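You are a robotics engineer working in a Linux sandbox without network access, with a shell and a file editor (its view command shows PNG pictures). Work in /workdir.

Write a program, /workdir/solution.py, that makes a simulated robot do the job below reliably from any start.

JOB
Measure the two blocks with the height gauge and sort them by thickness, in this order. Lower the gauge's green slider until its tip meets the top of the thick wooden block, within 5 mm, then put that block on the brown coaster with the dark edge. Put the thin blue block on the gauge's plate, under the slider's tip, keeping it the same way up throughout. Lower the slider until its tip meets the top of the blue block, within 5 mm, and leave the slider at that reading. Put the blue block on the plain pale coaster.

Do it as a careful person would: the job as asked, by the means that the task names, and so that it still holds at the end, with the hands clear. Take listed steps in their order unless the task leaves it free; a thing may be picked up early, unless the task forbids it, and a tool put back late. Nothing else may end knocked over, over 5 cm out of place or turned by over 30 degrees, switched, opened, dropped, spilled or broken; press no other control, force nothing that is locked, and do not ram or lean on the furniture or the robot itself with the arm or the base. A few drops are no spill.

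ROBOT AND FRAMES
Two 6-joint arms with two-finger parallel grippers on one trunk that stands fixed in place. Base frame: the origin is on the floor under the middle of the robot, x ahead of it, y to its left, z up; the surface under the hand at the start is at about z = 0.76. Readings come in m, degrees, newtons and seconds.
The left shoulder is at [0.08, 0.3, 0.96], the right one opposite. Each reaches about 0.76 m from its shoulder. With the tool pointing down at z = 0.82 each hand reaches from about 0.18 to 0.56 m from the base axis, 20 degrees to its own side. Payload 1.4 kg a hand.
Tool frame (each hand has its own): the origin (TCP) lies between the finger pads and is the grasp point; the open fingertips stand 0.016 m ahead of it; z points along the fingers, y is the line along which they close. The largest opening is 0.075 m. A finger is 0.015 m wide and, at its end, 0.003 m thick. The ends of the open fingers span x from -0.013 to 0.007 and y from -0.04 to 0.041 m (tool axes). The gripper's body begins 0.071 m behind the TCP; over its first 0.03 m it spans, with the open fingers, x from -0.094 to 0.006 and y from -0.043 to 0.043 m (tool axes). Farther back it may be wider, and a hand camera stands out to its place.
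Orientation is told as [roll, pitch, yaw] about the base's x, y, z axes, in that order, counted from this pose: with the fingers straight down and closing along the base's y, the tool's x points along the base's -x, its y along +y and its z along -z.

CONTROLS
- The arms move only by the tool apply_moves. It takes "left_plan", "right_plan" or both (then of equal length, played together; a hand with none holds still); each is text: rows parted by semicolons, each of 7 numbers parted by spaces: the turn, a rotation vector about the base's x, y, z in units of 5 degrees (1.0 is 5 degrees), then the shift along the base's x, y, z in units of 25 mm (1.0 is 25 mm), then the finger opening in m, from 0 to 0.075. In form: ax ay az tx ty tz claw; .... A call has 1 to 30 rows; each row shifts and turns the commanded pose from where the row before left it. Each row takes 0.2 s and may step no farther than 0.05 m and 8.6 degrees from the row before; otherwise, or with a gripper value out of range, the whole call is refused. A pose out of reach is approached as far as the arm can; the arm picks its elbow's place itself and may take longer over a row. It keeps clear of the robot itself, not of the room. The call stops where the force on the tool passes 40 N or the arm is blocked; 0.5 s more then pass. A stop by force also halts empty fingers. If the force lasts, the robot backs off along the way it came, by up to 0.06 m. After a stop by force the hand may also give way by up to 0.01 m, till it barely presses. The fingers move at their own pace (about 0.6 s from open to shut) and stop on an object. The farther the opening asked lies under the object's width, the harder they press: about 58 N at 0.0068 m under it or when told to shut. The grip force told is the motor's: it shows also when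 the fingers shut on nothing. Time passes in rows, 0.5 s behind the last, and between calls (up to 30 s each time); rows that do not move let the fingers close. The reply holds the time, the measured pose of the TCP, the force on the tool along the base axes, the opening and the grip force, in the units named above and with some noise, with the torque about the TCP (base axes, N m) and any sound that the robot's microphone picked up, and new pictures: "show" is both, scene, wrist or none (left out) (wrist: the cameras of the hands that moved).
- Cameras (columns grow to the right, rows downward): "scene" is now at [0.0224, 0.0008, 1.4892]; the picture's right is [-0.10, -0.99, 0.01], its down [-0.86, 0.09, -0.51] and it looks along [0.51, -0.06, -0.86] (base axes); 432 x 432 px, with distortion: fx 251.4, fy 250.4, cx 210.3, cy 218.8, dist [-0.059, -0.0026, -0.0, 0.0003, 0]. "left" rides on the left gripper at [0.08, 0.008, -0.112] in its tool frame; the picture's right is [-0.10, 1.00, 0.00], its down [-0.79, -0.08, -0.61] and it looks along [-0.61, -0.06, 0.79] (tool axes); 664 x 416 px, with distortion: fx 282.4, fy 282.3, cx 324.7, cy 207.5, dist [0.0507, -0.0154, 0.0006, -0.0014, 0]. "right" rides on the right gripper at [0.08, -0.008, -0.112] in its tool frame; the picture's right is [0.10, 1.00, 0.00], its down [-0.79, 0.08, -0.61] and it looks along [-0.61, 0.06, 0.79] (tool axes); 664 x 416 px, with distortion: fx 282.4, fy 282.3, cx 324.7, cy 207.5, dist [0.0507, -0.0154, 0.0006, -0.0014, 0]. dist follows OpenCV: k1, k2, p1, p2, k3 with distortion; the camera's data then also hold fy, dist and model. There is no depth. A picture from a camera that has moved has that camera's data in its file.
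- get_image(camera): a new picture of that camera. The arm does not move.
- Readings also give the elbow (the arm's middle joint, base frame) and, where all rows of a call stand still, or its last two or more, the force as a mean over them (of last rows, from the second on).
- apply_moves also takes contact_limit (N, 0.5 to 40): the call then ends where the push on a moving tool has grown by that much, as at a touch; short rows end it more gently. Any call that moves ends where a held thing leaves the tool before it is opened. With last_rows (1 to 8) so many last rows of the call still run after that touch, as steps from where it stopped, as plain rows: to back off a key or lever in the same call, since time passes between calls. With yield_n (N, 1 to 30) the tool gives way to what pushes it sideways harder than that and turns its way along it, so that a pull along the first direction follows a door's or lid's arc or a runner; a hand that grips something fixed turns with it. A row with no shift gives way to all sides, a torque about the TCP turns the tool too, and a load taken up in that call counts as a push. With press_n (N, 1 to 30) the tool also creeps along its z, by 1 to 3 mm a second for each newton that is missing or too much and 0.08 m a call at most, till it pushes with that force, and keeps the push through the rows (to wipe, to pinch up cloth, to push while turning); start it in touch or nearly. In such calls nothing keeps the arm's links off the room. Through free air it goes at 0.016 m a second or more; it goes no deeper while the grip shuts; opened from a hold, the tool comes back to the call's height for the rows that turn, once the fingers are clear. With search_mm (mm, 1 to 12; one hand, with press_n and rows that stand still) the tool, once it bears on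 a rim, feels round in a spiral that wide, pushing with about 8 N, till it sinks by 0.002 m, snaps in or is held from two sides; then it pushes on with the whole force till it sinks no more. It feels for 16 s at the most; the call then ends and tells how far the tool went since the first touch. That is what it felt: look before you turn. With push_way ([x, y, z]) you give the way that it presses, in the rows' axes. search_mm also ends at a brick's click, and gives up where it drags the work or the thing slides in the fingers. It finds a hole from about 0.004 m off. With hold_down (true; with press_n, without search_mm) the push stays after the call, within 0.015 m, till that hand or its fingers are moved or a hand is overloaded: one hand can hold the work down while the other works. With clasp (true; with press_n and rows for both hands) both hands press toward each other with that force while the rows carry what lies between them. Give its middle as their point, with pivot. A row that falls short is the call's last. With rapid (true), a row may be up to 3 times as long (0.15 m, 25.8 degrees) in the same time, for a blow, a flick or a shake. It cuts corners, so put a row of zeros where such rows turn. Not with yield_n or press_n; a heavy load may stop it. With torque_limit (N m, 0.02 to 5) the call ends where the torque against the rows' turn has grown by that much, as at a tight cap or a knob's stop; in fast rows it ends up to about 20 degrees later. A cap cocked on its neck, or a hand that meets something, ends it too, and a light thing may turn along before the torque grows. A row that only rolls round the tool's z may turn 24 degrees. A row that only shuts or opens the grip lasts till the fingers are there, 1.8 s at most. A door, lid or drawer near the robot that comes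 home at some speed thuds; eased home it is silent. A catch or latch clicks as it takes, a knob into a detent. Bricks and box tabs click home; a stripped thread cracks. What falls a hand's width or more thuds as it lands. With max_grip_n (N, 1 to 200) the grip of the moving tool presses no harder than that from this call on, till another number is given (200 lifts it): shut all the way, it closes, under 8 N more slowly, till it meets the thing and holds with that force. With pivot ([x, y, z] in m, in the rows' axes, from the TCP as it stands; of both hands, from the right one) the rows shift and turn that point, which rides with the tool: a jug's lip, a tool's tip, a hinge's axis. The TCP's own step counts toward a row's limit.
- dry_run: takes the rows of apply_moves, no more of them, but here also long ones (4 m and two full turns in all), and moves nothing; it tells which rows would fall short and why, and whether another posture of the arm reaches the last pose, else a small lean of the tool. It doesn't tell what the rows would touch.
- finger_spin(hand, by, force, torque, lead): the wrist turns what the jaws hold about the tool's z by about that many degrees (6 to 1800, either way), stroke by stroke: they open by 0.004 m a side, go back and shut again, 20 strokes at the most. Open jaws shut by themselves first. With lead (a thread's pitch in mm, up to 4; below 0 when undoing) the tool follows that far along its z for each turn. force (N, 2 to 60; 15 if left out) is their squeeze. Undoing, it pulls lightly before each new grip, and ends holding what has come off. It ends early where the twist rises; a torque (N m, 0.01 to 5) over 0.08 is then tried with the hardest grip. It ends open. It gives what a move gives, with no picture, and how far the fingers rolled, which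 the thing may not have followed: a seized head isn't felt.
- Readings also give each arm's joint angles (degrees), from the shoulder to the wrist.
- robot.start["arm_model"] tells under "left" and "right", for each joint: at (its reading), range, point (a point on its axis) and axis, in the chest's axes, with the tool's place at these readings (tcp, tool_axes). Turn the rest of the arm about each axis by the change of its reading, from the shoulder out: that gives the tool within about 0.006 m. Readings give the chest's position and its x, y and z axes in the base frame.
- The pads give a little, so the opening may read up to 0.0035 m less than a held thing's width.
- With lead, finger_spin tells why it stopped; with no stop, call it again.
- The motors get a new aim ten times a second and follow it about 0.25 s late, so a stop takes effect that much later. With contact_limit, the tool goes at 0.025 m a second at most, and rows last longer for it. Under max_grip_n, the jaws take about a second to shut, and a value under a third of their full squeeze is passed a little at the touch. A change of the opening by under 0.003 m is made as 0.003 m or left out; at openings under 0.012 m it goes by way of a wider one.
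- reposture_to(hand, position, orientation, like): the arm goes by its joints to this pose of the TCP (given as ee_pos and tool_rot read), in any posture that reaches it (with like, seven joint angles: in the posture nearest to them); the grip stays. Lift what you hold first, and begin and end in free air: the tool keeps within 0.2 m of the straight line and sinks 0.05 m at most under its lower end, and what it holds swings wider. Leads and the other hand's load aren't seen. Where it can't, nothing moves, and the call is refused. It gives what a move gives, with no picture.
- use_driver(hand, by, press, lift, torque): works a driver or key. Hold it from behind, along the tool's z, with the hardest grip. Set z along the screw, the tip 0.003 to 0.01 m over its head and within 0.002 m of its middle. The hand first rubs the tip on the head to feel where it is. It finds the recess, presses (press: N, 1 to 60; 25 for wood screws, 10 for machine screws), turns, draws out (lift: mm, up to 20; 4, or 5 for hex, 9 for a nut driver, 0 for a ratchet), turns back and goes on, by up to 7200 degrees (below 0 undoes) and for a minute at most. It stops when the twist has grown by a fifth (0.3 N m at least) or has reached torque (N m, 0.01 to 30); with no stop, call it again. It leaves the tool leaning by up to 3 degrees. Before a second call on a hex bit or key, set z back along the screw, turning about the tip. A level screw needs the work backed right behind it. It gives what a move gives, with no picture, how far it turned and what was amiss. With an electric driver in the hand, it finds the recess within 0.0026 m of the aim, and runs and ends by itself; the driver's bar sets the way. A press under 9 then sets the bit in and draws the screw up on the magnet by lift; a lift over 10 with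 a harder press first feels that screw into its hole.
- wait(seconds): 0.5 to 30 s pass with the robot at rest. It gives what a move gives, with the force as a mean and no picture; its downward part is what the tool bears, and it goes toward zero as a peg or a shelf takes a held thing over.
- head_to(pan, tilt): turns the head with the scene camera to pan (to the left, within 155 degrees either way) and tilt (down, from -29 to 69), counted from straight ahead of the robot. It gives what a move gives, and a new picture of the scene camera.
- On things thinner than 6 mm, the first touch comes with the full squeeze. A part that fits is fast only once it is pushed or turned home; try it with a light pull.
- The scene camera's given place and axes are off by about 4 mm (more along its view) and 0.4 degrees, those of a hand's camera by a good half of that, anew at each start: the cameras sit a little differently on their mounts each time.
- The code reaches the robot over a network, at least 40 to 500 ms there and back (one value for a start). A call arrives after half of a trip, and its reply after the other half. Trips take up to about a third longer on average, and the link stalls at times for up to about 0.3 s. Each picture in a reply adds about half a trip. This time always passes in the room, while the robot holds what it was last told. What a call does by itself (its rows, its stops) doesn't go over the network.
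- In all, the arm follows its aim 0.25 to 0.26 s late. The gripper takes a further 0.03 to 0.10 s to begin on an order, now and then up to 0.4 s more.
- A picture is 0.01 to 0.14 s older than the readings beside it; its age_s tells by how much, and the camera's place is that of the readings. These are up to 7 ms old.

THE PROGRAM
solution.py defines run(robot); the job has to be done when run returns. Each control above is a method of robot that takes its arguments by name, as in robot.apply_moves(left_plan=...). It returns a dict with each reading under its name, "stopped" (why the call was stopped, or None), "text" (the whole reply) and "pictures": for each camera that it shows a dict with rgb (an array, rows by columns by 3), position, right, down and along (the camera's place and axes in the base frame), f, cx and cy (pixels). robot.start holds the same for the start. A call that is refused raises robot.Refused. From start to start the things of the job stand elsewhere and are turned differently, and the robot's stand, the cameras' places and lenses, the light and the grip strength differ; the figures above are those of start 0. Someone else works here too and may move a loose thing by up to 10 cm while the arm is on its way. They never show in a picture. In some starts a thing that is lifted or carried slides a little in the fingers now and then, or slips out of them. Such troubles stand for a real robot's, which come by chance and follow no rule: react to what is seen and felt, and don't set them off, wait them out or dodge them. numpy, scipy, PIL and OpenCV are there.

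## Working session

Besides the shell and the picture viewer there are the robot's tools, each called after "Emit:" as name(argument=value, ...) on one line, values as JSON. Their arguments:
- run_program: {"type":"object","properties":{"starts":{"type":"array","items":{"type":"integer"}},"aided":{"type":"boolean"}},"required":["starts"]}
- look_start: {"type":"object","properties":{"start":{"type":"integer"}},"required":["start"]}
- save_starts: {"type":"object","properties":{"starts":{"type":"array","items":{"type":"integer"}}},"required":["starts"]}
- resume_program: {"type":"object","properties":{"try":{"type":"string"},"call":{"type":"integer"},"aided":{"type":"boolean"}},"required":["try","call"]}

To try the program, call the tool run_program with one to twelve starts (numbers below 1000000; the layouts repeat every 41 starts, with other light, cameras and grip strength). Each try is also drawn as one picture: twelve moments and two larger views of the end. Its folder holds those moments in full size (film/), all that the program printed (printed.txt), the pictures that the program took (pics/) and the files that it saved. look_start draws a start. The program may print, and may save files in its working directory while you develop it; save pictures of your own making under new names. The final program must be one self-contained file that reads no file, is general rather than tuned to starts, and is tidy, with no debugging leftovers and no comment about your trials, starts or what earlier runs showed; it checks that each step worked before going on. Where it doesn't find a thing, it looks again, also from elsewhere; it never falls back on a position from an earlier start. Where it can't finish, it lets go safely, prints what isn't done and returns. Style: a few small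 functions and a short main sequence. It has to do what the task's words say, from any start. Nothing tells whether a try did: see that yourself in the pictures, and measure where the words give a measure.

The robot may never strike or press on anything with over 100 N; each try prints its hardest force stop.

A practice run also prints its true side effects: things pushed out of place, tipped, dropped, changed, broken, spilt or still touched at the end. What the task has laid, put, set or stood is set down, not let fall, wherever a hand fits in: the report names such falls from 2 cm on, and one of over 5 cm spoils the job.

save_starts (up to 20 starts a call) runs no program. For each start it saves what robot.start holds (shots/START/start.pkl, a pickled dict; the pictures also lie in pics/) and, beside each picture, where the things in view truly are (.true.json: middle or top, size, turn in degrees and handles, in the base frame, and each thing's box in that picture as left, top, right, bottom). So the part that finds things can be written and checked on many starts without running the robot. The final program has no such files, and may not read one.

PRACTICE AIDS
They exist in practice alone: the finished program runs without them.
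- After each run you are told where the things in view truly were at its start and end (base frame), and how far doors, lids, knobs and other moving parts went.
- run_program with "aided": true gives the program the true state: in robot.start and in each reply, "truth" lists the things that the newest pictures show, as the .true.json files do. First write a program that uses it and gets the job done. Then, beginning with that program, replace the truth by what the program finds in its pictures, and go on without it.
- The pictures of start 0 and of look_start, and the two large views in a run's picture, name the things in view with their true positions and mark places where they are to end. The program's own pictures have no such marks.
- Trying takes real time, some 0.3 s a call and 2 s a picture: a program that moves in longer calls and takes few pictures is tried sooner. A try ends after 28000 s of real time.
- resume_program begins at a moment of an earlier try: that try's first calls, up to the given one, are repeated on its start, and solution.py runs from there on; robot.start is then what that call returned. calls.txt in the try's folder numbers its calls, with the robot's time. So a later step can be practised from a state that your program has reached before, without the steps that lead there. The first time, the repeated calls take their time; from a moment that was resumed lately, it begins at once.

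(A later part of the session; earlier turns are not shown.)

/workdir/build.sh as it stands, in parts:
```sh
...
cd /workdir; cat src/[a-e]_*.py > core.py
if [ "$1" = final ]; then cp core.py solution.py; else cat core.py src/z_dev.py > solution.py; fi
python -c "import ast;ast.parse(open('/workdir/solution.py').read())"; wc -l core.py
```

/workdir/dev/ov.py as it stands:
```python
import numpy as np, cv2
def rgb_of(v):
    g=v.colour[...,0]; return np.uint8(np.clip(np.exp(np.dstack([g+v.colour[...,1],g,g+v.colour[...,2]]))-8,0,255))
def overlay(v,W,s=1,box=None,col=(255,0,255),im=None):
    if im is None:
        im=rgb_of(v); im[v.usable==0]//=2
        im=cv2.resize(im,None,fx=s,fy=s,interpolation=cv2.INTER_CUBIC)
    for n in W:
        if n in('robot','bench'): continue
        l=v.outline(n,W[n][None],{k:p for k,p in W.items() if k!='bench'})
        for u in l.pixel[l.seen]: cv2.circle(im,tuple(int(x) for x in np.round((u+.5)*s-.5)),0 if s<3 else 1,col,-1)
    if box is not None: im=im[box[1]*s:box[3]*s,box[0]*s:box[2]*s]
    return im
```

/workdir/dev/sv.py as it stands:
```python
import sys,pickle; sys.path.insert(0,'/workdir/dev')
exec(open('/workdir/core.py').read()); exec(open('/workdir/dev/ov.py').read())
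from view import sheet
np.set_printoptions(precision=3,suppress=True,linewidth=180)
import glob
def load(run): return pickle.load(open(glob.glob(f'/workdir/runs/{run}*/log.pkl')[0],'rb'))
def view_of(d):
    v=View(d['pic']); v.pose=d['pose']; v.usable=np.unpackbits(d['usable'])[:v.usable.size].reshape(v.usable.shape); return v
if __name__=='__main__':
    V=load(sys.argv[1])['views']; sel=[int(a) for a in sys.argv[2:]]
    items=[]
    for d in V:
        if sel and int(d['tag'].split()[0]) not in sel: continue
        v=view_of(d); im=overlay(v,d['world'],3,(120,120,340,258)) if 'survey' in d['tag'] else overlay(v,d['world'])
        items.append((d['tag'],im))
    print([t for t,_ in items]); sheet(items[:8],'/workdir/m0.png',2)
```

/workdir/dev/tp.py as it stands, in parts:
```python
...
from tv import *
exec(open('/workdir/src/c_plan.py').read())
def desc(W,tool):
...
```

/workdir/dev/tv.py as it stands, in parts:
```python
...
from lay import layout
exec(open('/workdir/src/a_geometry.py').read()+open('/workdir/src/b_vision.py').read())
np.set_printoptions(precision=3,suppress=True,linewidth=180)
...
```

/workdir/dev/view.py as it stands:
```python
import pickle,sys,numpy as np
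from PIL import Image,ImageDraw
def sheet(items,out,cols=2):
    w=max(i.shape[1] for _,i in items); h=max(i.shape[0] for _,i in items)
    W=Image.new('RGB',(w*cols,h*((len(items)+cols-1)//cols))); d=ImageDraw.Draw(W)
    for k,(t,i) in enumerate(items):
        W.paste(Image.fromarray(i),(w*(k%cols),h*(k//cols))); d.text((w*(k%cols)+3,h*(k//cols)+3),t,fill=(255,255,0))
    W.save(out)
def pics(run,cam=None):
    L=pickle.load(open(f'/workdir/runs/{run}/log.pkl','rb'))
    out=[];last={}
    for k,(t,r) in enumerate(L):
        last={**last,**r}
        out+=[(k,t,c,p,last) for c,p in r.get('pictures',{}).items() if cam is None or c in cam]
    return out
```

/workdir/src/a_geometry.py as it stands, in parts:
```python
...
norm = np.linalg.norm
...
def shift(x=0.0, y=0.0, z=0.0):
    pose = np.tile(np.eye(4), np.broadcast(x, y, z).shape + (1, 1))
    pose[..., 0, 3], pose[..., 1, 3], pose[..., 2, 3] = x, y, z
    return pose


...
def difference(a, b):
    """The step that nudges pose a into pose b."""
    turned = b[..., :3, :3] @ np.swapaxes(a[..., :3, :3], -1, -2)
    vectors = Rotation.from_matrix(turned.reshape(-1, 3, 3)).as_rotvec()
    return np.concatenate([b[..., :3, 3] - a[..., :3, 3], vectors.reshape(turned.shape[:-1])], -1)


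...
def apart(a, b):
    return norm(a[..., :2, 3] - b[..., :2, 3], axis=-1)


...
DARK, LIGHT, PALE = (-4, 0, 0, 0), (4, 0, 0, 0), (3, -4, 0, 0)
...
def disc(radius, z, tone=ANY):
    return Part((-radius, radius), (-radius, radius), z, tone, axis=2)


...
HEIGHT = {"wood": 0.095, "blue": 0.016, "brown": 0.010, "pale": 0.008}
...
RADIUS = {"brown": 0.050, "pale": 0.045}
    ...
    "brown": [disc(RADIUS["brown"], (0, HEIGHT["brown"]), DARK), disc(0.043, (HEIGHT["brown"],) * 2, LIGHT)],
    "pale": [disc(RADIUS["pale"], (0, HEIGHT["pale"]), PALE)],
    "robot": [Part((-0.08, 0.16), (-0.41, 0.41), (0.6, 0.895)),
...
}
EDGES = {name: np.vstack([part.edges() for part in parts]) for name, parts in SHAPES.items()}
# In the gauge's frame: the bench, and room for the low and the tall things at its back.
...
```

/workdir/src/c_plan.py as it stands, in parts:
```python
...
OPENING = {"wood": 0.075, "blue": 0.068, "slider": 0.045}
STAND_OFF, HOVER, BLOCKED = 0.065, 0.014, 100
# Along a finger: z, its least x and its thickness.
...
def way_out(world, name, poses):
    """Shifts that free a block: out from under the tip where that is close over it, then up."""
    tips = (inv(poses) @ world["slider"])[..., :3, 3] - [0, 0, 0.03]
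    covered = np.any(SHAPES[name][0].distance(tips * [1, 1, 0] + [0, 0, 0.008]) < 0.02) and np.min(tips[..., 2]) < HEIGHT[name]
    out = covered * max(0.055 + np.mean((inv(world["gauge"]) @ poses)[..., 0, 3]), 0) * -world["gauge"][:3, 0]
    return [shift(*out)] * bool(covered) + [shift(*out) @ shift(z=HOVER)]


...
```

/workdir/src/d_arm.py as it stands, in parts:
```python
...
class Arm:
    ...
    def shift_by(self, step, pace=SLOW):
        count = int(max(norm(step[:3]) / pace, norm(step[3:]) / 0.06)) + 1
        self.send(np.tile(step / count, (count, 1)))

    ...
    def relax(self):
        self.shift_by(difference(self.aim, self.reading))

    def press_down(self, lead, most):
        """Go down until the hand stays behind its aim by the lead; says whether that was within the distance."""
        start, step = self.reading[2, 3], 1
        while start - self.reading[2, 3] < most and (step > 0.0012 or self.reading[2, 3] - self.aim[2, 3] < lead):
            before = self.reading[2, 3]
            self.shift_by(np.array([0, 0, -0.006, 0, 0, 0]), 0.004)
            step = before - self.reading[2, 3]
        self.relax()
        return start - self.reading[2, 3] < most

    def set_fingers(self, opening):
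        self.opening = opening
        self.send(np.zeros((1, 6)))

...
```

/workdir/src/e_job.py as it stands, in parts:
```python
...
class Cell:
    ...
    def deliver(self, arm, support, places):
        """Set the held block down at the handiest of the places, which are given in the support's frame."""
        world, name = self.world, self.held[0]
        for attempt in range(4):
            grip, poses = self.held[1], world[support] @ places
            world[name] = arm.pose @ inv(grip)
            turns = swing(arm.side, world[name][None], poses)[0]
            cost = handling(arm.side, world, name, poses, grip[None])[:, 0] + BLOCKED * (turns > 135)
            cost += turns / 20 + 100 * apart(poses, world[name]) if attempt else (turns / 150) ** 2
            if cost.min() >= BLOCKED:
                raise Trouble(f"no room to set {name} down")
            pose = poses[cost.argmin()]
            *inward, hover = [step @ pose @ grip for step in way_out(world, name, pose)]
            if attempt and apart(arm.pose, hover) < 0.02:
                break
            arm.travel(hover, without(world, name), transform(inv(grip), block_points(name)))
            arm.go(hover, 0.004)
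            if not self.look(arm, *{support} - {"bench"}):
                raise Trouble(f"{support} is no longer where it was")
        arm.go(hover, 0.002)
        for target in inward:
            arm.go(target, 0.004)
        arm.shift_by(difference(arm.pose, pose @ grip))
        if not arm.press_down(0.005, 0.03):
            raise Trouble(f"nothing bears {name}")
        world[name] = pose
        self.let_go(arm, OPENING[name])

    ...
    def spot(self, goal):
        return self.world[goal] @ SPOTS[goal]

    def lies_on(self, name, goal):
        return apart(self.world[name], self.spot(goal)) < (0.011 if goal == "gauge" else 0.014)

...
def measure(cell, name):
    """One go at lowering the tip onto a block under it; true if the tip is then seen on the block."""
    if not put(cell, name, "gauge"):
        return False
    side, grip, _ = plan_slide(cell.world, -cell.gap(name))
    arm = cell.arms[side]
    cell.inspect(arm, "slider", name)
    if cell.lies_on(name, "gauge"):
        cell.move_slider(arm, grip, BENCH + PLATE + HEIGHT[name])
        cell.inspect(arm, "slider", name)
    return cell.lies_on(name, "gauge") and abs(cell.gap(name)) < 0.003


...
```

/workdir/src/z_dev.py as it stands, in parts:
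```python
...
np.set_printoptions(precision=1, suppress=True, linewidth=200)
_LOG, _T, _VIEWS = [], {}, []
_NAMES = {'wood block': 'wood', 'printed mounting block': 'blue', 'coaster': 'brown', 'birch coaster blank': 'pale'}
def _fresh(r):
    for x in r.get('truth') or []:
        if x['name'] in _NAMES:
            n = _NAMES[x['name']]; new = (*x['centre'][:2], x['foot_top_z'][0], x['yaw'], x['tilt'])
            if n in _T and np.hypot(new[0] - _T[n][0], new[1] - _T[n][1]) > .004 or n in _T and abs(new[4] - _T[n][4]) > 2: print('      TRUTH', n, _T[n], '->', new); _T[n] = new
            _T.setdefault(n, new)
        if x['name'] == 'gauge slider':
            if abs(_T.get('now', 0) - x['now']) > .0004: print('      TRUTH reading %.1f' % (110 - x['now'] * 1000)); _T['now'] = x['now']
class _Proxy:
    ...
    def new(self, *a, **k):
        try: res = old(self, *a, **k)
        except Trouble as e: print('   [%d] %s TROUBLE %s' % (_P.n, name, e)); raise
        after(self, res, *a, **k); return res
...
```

```bash
cd /workdir; grep -v 'travel\|^        ga' runs/008_start8/printed.txt | head -120 | cut -c1-200
```

```text
      TRUTH reading 108.5
[5] t=12 survey ga(393 401 760 0) wo(387 397 795 -90) bl(363 273 760 -5) br(477 243 760 0) pa(493 52 760 0) rd 107.0 | ga 0.73/0.76 sl 0.71/0.92 wo 0.76/0.98 bl 0.80/1.00 br 0.64/1.00 pa 0.81/1.00
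  plan slide left [ 0.5  0.3 -0.8] [ 95.  -45.   25.5] 0.3561213369613679
  [7] look left ('gauge', 'slider', 'wood') -> True E [-1.3  5.  -5.9] [-0.9 -2.1  0.7] | ga 0.57/0.58 sl 0.76/0.88 wo 0.67/0.77 bl 0.39/0.33 br 0.86/1.00 pa 0.63/1.00
  [10] look left ('slider',) -> True E [-2.8  0.1 -3.6] [-2.2 -0.1  0. ] | ga 0.54/0.52 sl 0.70/0.93 wo 0.85/0.71 bl 0.71/1.00 br 0.40/0.12 pa 0.00/0.00
    [11] go off [-0.  -1.   0.1] [ 0.7 -0.1  0. ]
    [12] go off [-0.5  0.1 -0.1] [0.1 0.4 0.2]
    [15] go off [-1.2  0.3 -3.8] [-0.   0.1 -0.2]
  [16] took slider left width 19.2 off [ 2.   0.  -2.1] [-0.1 -0.6 -0.2]
      TRUTH reading 101.1
      TRUTH reading 95.0
    [21] pressed True at [490.7 356.4 912.2]
  [23] slid ga(393 401 760 0) wo(387 401 795 -90) bl(363 273 760 -3) br(479 244 760 1) pa(493 51 760 0) rd 93.8
  [25] look left ('gauge', 'slider', 'wood') -> True E [-3.2  3.8 -6. ] [-0.8 -2.   1.2] | ga 0.57/0.53 sl 0.74/0.78 wo 0.64/0.70 bl 0.11/0.03 br 0.86/1.00 pa 0.60/1.00
[27] t=59 survey ga(393 400 760 0) wo(387 397 795 -90) bl(362 273 760 -5) br(477 243 760 1) pa(493 52 760 0) rd 95.5 | ga 0.72/0.75 sl 0.72/0.92 wo 0.76/0.98 bl 0.79/1.00 br 0.65/1.00 pa 0.81/1.00
  plan carry wood left tilt 15 [25. -0. 73.] None 1.4599643127795061
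  [31] look left ('wood',) -> True E [-4.6 -2.8  2.2] [-2.7 -0.6  0.1] | ga 0.52/0.48 sl 0.70/0.81 wo 0.84/0.71 bl 0.65/1.00 br 0.56/0.27 pa 0.00/0.00
    [32] go off [-1.8  0.   0.6] [ 1.1  0.4 -0.6]
    [34] go off [ 0.1  1.4 -1.1] [ 0.  -0.  -0.1]
    [35] go off [-0.5 -0.8  0.8] [-0.2 -0.2  0. ]
  [36] took wood left width 44.8 off [-1.  -0.8 -1.8] [-0.2  0.3  0.1]
      TRUTH reading 98.5
      TRUTH wood (0.39, 0.4, 0.795, -90.0, 0) -> (0.358, 0.401, 0.795, -91.0, 3)
      TRUTH wood (0.358, 0.401, 0.795, -91.0, 3) -> (0.344, 0.401, 0.795, -90.0, 1)
    [39] go off [2.1 0.7 0.4] [ 0.1 -0.6 -0.1]
      TRUTH wood (0.344, 0.401, 0.795, -90.0, 1) -> (0.335, 0.399, 0.795, -90.0, 2)
    [42] go off [-1.3 -0.4 -2.5] [-0.5  0.1  0. ]
  [42] lifted width 44.8 lead [ 3.9  0.9 11.1] [ 1.1 -1.4 -0.1]
      TRUTH wood (0.335, 0.399, 0.795, -90.0, 2) -> (0.481, 0.234, 0.785, -105.0, 1)
      TRUTH wood (0.481, 0.234, 0.785, -105.0, 1) -> (0.479, 0.238, 0.778, -105.0, 1)
    [44] go off [ 0.  -0.  -0.1] [-0.  -0.2 -0.2]
  [45] look left ('brown',) -> True E [-10.8  -2.4   1.2] [-2.9 -0.1  0.9] | ga 0.12/0.12 sl 0.00/0.00 wo 0.61/0.48 bl 0.67/1.00 br 0.36/0.26 pa 0.00/0.00
      TRUTH wood (0.479, 0.238, 0.778, -105.0, 1) -> (0.479, 0.243, 0.775, -105.0, 3)
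    [47] go off [ 0.   0.8 -0.6] [0.  0.1 0.1]
      TRUTH wood (0.479, 0.243, 0.775, -105.0, 3) -> (0.486, 0.241, 0.77, -105.0, 2)
    [51] pressed True at [475.3 212.4 846.4]
  [53] delivered ga(393 400 760 0) wo(478 240 770 -105) bl(361 273 760 -3) br(478 240 760 -0) pa(493 52 760 0) rd 94.4
[56] t=119 survey ga(393 400 760 0) wo(481 239 770 -105) bl(363 273 760 -5) br(477 242 760 0) pa(493 52 760 -0) rd 94.4 | ga 0.74/0.77 sl 0.73/0.92 wo 0.65/1.00 bl 0.80/1.00 br 0.69/0.45 pa 0.81/1.00
[57] t=123 survey ga(393 400 760 1) wo(481 239 770 -104) bl(363 273 760 -4) br(477 242 760 0) pa(493 52 760 -1) rd 94.4 | ga 0.73/0.77 sl 0.75/0.92 wo 0.66/1.00 bl 0.79/1.00 br 0.68/0.45 pa 0.80/1.00
  plan carry blue left tilt 15 [ -0.  -14.6  20.2] None 2.8797482394454734
  [61] look left ('blue',) -> True E [-11.2   0.3   4.8] [-2.1 -0.9 -0. ] | ga 0.25/0.13 sl 0.00/0.00 wo 0.52/0.57 bl 0.81/1.00 br 0.55/0.37 pa 0.00/0.00
    [63] go off [ 1.2 -1.2 -2. ] [ 0.2  0.  -0.3]
    [64] go off [ 0.5 -0.3  2.2] [-0.2 -0.7  0.4]
    [66] go off [-0.8 -0.1 -1.1] [0.1 0.1 0. ]
  [67] took blue left width 41.0 off [-0.1 -0.2 -0.8] [0.1 0.1 0.1]
    [70] go off [ 0.9 -0.6  0.3] [-0.1 -0.1 -0.1]
  [70] lifted width 41.0 lead [ 1.4 -0.5  5.3] [-0.1 -0.5  0.2]
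      TRUTH blue (0.364, 0.273, 0.76, -1.0, 0) -> (0.39, 0.404, 0.814, 0.0, 0)
    [72] go off [-0.   0.1 -0.4] [-0.1  0.2 -0.1]
  [73] look left ('gauge',) -> True E [-5.3 -1.7  1.8] [-2.5 -0.9  0.3] | ga 0.48/0.33 sl 0.27/0.11 wo -0.01/0.01 bl 0.43/0.73 br 0.00/0.00 pa 0.00/0.00
      TRUTH blue (0.39, 0.404, 0.814, 0.0, 0) -> (0.394, 0.399, 0.806, 1.0, 1)
    [75] go off [ 1.  -1.5 -0.1] [ 0.  -0.3  0.3]
      TRUTH blue (0.394, 0.399, 0.806, 1.0, 1) -> (0.398, 0.399, 0.795, 0.0, 1)
    [78] pressed True at [396.6 382.9 817.6]
  [80] delivered ga(393 400 760 1) wo(481 238 770 -104) bl(391 400 795 1) br(477 241 760 0) pa(493 52 760 -1) rd 96.4
[83] t=177 survey ga(393 400 760 0) wo(481 239 770 -105) bl(397 400 795 1) br(477 242 760 -0) pa(493 52 760 -1) rd 96.4 | ga 0.73/0.78 sl 0.75/0.92 wo 0.65/1.00 bl 0.74/1.00 br 0.68/0.45 pa 0.80/1.00
  plan slide left [ 0.5  0.  -0.9] [ 95.  -45.   25.5] 0.48034439488920766
  [85] look left ('gauge', 'slider', 'blue') -> True E [-1.6  4.6 -6.4] [-0.9 -1.9  1. ] | ga 0.63/0.61 sl 0.83/0.87 wo 0.66/1.00 bl 0.63/1.00 br 0.67/0.49 pa 0.61/1.00
  [88] look left ('slider',) -> True E [-3.6 -0.3 -5.1] [-2.6 -0.1  0.6] | ga 0.54/0.46 sl 0.66/0.85 wo 0.52/0.54 bl 0.46/0.70 br 0.59/0.33 pa 0.56/0.29
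    [90] go off [ 1.8  0.2 -0.4] [-0.1 -0.4  0. ]
    [92] go off [ 1.4  0.4 -0. ] [-0.3 -0.1 -0.1]
    [93] go off [-1.   1.  -0.2] [-0.1  0.2  0. ]
  [94] took slider left width 19.2 off [ 0.7  0.6 -0.4] [-0.1 -0.1 -0.1]
      TRUTH reading 21.4
      TRUTH reading 15.9
    [100] pressed True at [488.8 356.1 834. ]
  [102] slid ga(393 400 760 0) wo(483 241 770 -105) bl(396 401 795 1) br(478 243 760 -0) pa(492 51 760 -1) rd 13.9
  [104] look left ('gauge', 'slider', 'blue') -> True E [-3.   2.7 -5. ] [-0.7 -1.8  1.3] | ga 0.62/0.58 sl 0.76/0.87 wo 0.66/1.00 bl 0.54/0.97 br 0.62/0.49 pa 0.56/1.00
[106] t=229 survey ga(393 400 760 0) wo(481 239 770 -105) bl(397 397 795 0) br(477 243 760 0) pa(493 52 760 -1) rd 16.0 | ga 0.73/0.79 sl 0.77/0.92 wo 0.66/1.00 bl 0.58/0.93 br 0.68/0.45 pa 0.80/1.00
  plan carry blue left tilt 30 [-5.8 -0.  21.9] None 2.630492068254422
  [109] look left ('blue',) -> True E [-2.5  2.4 -3.7] [-1.  -2.2  1. ] | ga 0.57/0.40 sl 0.75/0.85 wo 0.52/0.65 bl 0.52/0.93 br 0.61/0.49 pa 0.25/0.48
    [111] go off [-0.2 -0.2 -1.2] [-0.1  0.  -0.3]
    [112] go off [-0.7 -1.8  0.4] [-0.3 -0.1 -0.7]
    [113] go off [0.9 0.1 1.1] [-0.1 -0.1  0. ]
  [114] took blue left width 41.0 off [1.6 0.4 1.1] [ 0.  -0.2  0.4]
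      TRUTH reading 17.2
      TRUTH blue (0.398, 0.399, 0.795, 0.0, 1) -> (0.353, 0.399, 0.795, 0.0, 2)
      TRUTH blue (0.353, 0.399, 0.795, 0.0, 2) -> (0.343, 0.398, 0.795, 0.0, 1)
    [117] go off [ 0.3 -0.1  0.2] [ 0.2 -0.4 -0.1]
      TRUTH blue (0.343, 0.398, 0.795, 0.0, 1) -> (0.337, 0.396, 0.8, 0.0, 1)
      TRUTH blue (0.337, 0.396, 0.8, 0.0, 1) -> (0.342, 0.399, 0.808, 0.0, 0)
    [120] go off [-0.7  0.5 -0.2] [-0.   0.3  0.1]
  [120] lifted width 41.0 lead [4.1 0.8 7.5] [ 0.2 -0.9 -0.1]
      TRUTH blue (0.342, 0.399, 0.808, 0.0, 0) -> (0.499, 0.05, 0.787, -45.0, 2)
      TRUTH blue (0.499, 0.05, 0.787, -45.0, 2) -> (0.495, 0.045, 0.78, -46.0, 1)
    [122] go off [0.7 0.3 0.8] [-0.1 -0.1 -0.3]
  [123] look left ('pale',) -> True E [-1.3 -1.1 -1. ] [-1.3 -7.   1.2] | ga 0.00/0.00 sl 0.00/0.00 wo 0.00/0.00 bl 0.64/0.50 br 0.00/0.00 pa 0.83/0.73
      TRUTH blue (0.495, 0.045, 0.78, -46.0, 1) -> (0.495, 0.047, 0.777, -45.0, 6)
    [125] go off [-0.3 -1.  -0.2] [ 0.   0.1 -0.1]
      TRUTH blue (0.495, 0.047, 0.777, -45.0, 6) -> (0.502, 0.045, 0.768, -45.0, 6)
      TRUTH blue (0.502, 0.045, 0.768, -45.0, 6) -> (0.506, 0.043, 0.768, -45.0, 5)
    [129] pressed True at [499.2  49.6 794.1]
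      TRUTH blue (0.506, 0.043, 0.768, -45.0, 5) -> (0.507, 0.042, 0.768, -45.0, 0)
  [131] delivered ga(393 400 760 0) wo(482 241 770 -105) bl(492 51 768 -46) br(478 243 760 0) pa(492 51 760 -1) rd 15.9
[133] t=284 survey ga(393 400 760 0) wo(481 239 770 -105) bl(507 41 768 -44) br(477 242 760 -0) pa(494 52 760 -1) rd 15.9 | ga 0.73/0.79 sl 0.72/0.92 wo 0.66/1.00 bl 0.65/1.00 br 0.68/0.45 pa 0.56/0.9
  plan carry blue left tilt 40 [-8.4 -0.  21.4] None 2.377934170706792
  [136] look left ('blue',) -> True E [ 0.5  0.7 -1.5] [-1.4 -6.   1.3] | ga 0.00/0.00 sl 0.00/0.00 wo 0.00/0.02 bl 0.68/1.00 br 0.00/0.00 pa 0.85/0.87
    [138] go off [ 1.5 -0.2 -0.6] [-0.1 -0.5 -0.1]
    [139] go off [0.2 1.6 1.5] [-0.3 -0.  -0.2]
    [140] go off [-0.2 -0.6  0.7] [-0.2  0.2 -0.2]
  [141] took blue left width 40.8 off [ 1.  -1.7  0.9] [-0.3  0.1 -0.2]
      TRUTH blue (0.507, 0.042, 0.768, -45.0, 0) -> (0.501, 0.043, 0.768, -45.0, 1)
    [144] go off [-1.2  0.9 -1.8] [ 0.1  0.3 -0.1]
  [144] lifted width 40.8 lead [ 4.7 -4.1 13.9] [-0.6 -1.2 -0. ]
      TRUTH blue (0.501, 0.043, 0.768, -45.0, 1) -> (0.496, 0.048, 0.787, -33.0, 1)
    [146] go off [-0.5  0.2  1.8] [ 0.1 -0.1 -0.2]
  [147] look left ('pale',) -> True E [-1.8  0.6 -2.3] [-0.6 -6.8  1. ] | ga 0.00/0.00 sl 0.00/0.00 wo 0.00/0.00 bl 0.63/0.53 br 0.00/0.00 pa 0.74/0.81
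      TRUTH blue (0.496, 0.048, 0.787, -33.0, 1) -> (0.497, 0.047, 0.785, -36.0, 5)
    [149] go off [-0.3 -0.7  0.1] [-0.2 -0.  -0.3]
      TRUTH blue (0.497, 0.047, 0.785, -36.0, 5) -> (0.501, 0.045, 0.768, -37.0, 6)
    [152] pressed True at [499.8  49.  795.7]
      TRUTH blue (0.501, 0.045, 0.768, -37.0, 6) -> (0.502, 0.044, 0.768, -37.0, 0)
  [154] delivered ga(393 400 760 0) wo(481 239 770 -105) bl(495 52 768 -33) br(477 242 760 -0) pa(495 52 760 -3) rd 15.9
[156] t=329 survey ga(393 400 760 -0) wo(481 239 770 -105) bl(502 43 768 -40) br(477 242 760 0) pa(495 52 760 -3) rd 15.9 | ga 0.73/0.79 sl 0.72/0.92 wo 0.66/1.00 bl 0.64/1.00 br 0.69/0.45 pa 0.54/1.0
[157] t=334 survey ga(393 399 760 0) wo(481 239 770 -105) bl(502 43 768 -41) br(477 242 760 0) pa(495 52 760 -3) rd 15.9 | ga 0.73/0.79 sl 0.72/0.92 wo 0.66/1.00 bl 0.63/1.00 br 0.69/0.45 pa 0.54/1.00
done
calls 157 sim time 333.5 cpu 50
```

```bash
cd /workdir; sed -i "s#glob.glob(f'/workdir/runs/{run}\*/log.pkl')#glob.glob(f'/workdir/runs/{run}/log.pkl' if 'start' in run else f'/workdir/runs/{run}*/log.pkl')#" dev/sv.py; python dev/sv.py 008_start8 45 73 109 123 136 147
```

```text
["45 look left ('brown',)", "73 look left ('gauge',)", "109 look left ('blue',)", "123 look left ('pale',)", "136 look left ('blue',)", "147 look left ('pale',)"]
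```

View /workdir/m0.png

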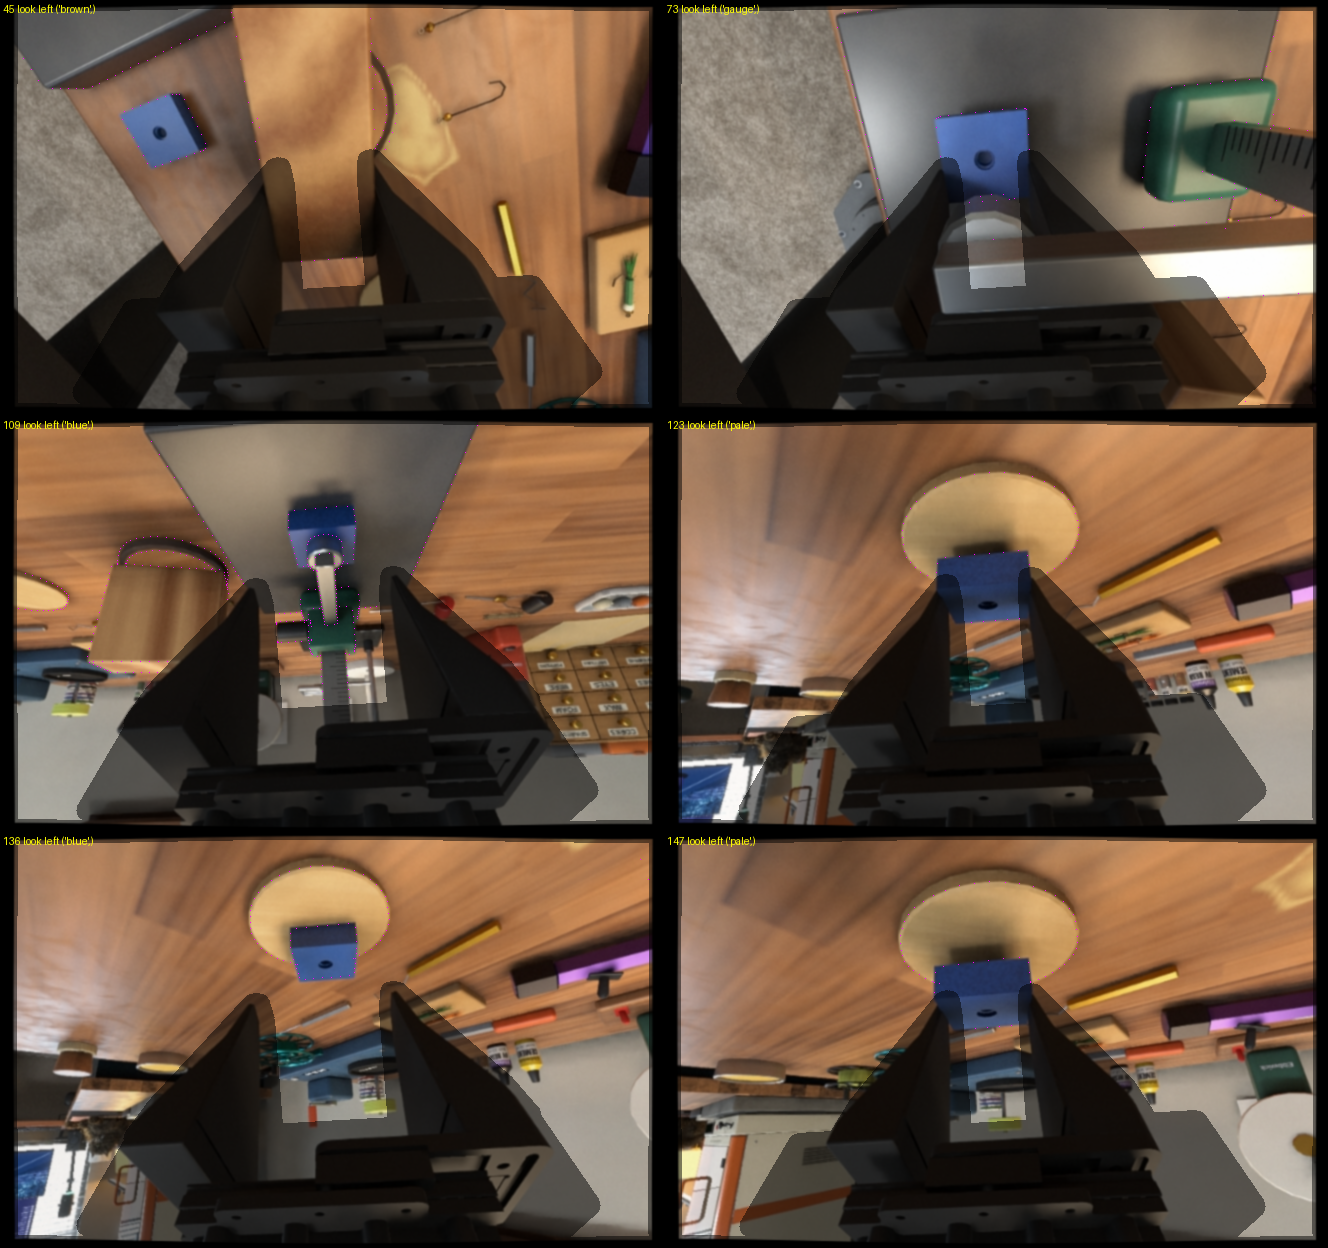

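```bash
cd /workdir; cat > dev/ed.py <<'E'
def sub(f,a,b):
    f='/workdir/src/'+f; s=open(f).read(); assert s.count(a)==1,(f,a,s.count(a)); open(f,'w').write(s.replace(a,b))
def between(f,a,b,new):
    f='/workdir/src/'+f; s=open(f).read(); i=s.index(a); j=s.index(b,i) if b else len(s); open(f,'w').write(s[:i]+new+s[j:])
A,B,C,D,J,Z='a_geometry.py','b_vision.py','c_plan.py','d_arm.py','e_job.py','z_dev.py'
E
python - <<'E'
import sys; sys.path.insert(0,'dev')
from ed import *
sub(A,'''"pale": [disc(RADIUS["pale"], (0, HEIGHT["pale"]), PALE)],''','''"pale": [disc(RADIUS["pale"], (0, HEIGHT["pale"]), None), disc(RADIUS["pale"], (HEIGHT["pale"],) * 2, PALE)],''')
sub(A,"for part in parts]) for name","for part in parts if part.tone]) for name")
between(D,'    def press_down','    def set_fingers','''    def press_down(self, lead, most):
        """Go straight down until the hand stays behind its aim by the lead; says whether that was in reach."""
        start, sunk, before = self.reading, 0.0, -1.0
        while sunk < most and (sunk - before > 0.0012 or self.reading[2, 3] - self.aim[2, 3] < lead):
            self.shift_by(difference(self.reading, shift(z=-sunk - 0.005) @ start), 0.004)
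            before, sunk = sunk, start[2, 3] - self.reading[2, 3]
        self.relax()
        return sunk < most

''')
sub(J,'''        arm.shift_by(difference(arm.pose, pose @ grip))
        if not arm.press_down(0.005, 0.03):''','''        if not arm.press_down(0.005, 0.05):''')
sub(C,"STAND_OFF, HOVER, BLOCKED = 0.065, 0.014, 100",'HOVER = {"wood": 0.022, "blue": 0.014}\nSTAND_OFF, BLOCKED = 0.065, 100')
sub(C,"shift(z=HOVER)","shift(z=HOVER[name])")
between(J,'    def lies_on','    def gap','''    def lies_on(self, name, goal, within=0.013):
        return apart(self.world[name], self.spot(goal)) < within

''')
sub(J,'''    if cell.lies_on(name, "gauge"):
        cell.move''','''    if cell.lies_on(name, "gauge", 0.018):
        cell.move''')
sub(J,'return cell.lies_on(name, "gauge") and abs','return cell.lies_on(name, "gauge", 0.018) and abs')
sub(Z,"_LOG, _T, _VIEWS = [], {}, []","""_LOG, _T, _VIEWS = [], {}, []
import builtins
_F = open('detail.txt', 'w')
def print(*a):
    builtins.print(*a, file=_F, flush=True)
    if str(a[0]).startswith(('trying', 'done', 'not done', 'calls', 'Traceback')): builtins.print(*a)""")
sub(Z,"np.hypot(new[0] - _T[n][0], new[1] - _T[n][1]) > .004","np.linalg.norm(np.subtract(new[:3], _T[n][:3])) > .004")
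E
./build.sh; python dev/tv.py 0 5 8 14 20 29 35
```

```text
929 core.py
 0 sl  -1.8 | ga 0.68/0.80    3    3   -1 | br 0.70/1.00   -1    1   -0 | pa 0.78/0.58   -1    0    0 | bl 0.83/1.00    3    1   -2 | wo 0.74/0.98   -2   -1    0 | 3.0s
 5 sl  -5.5 | ga 0.65/0.80  -15   -1    1 | br 0.65/1.00  -17    0   -0 | pa 0.84/1.00  -16   -1    0 | bl 0.79/1.00  -14   -2   -3 | wo 0.71/0.98  -19   -4    0 | 2.9s
 8 sl  -2.1 | ga 0.71/0.80   -2    0    1 | br 0.66/1.00   -4   -1    0 | pa 0.86/1.00   -2   -1   -0 | bl 0.81/1.00   -1    0   -4 | wo 0.75/0.98   -3   -3    1 | 2.8s
14 sl  -3.2 | ga 0.60/0.79   -4   -3    0 | br 0.66/1.00   -8   -2    0 | pa 0.93/1.00   -7   -3   -0 | bl 0.64/1.00   -5   -3    3 | wo 0.81/1.00   -8   -4    1 | 2.8s
20 sl  -4.5 | ga 0.65/0.83    7   -5    1 | br 0.71/1.00    4   -2   -0 | pa 0.91/1.00    4   -2    0 | bl 0.75/1.00    6   -3   -2 | wo 0.61/0.99    4   -5   -1 | 2.9s
29 sl  -5.9 | ga 0.65/0.80    0    2    0 | br 0.58/1.00   -4    0   -0 | pa 0.92/1.00   -2   -2    0 | bl 0.80/1.00   -2   -2    6 | wo 0.74/0.98   -7   -2    1 | 2.9s
35 sl  -1.8 | ga 0.64/0.83    2    7    0 | br 0.63/1.00   -1    6    0 | pa 0.91/1.00    2    5    0 | bl 0.65/1.00    2    5   -6 | wo 0.79/1.00   -2    5    0 | 2.8s
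```

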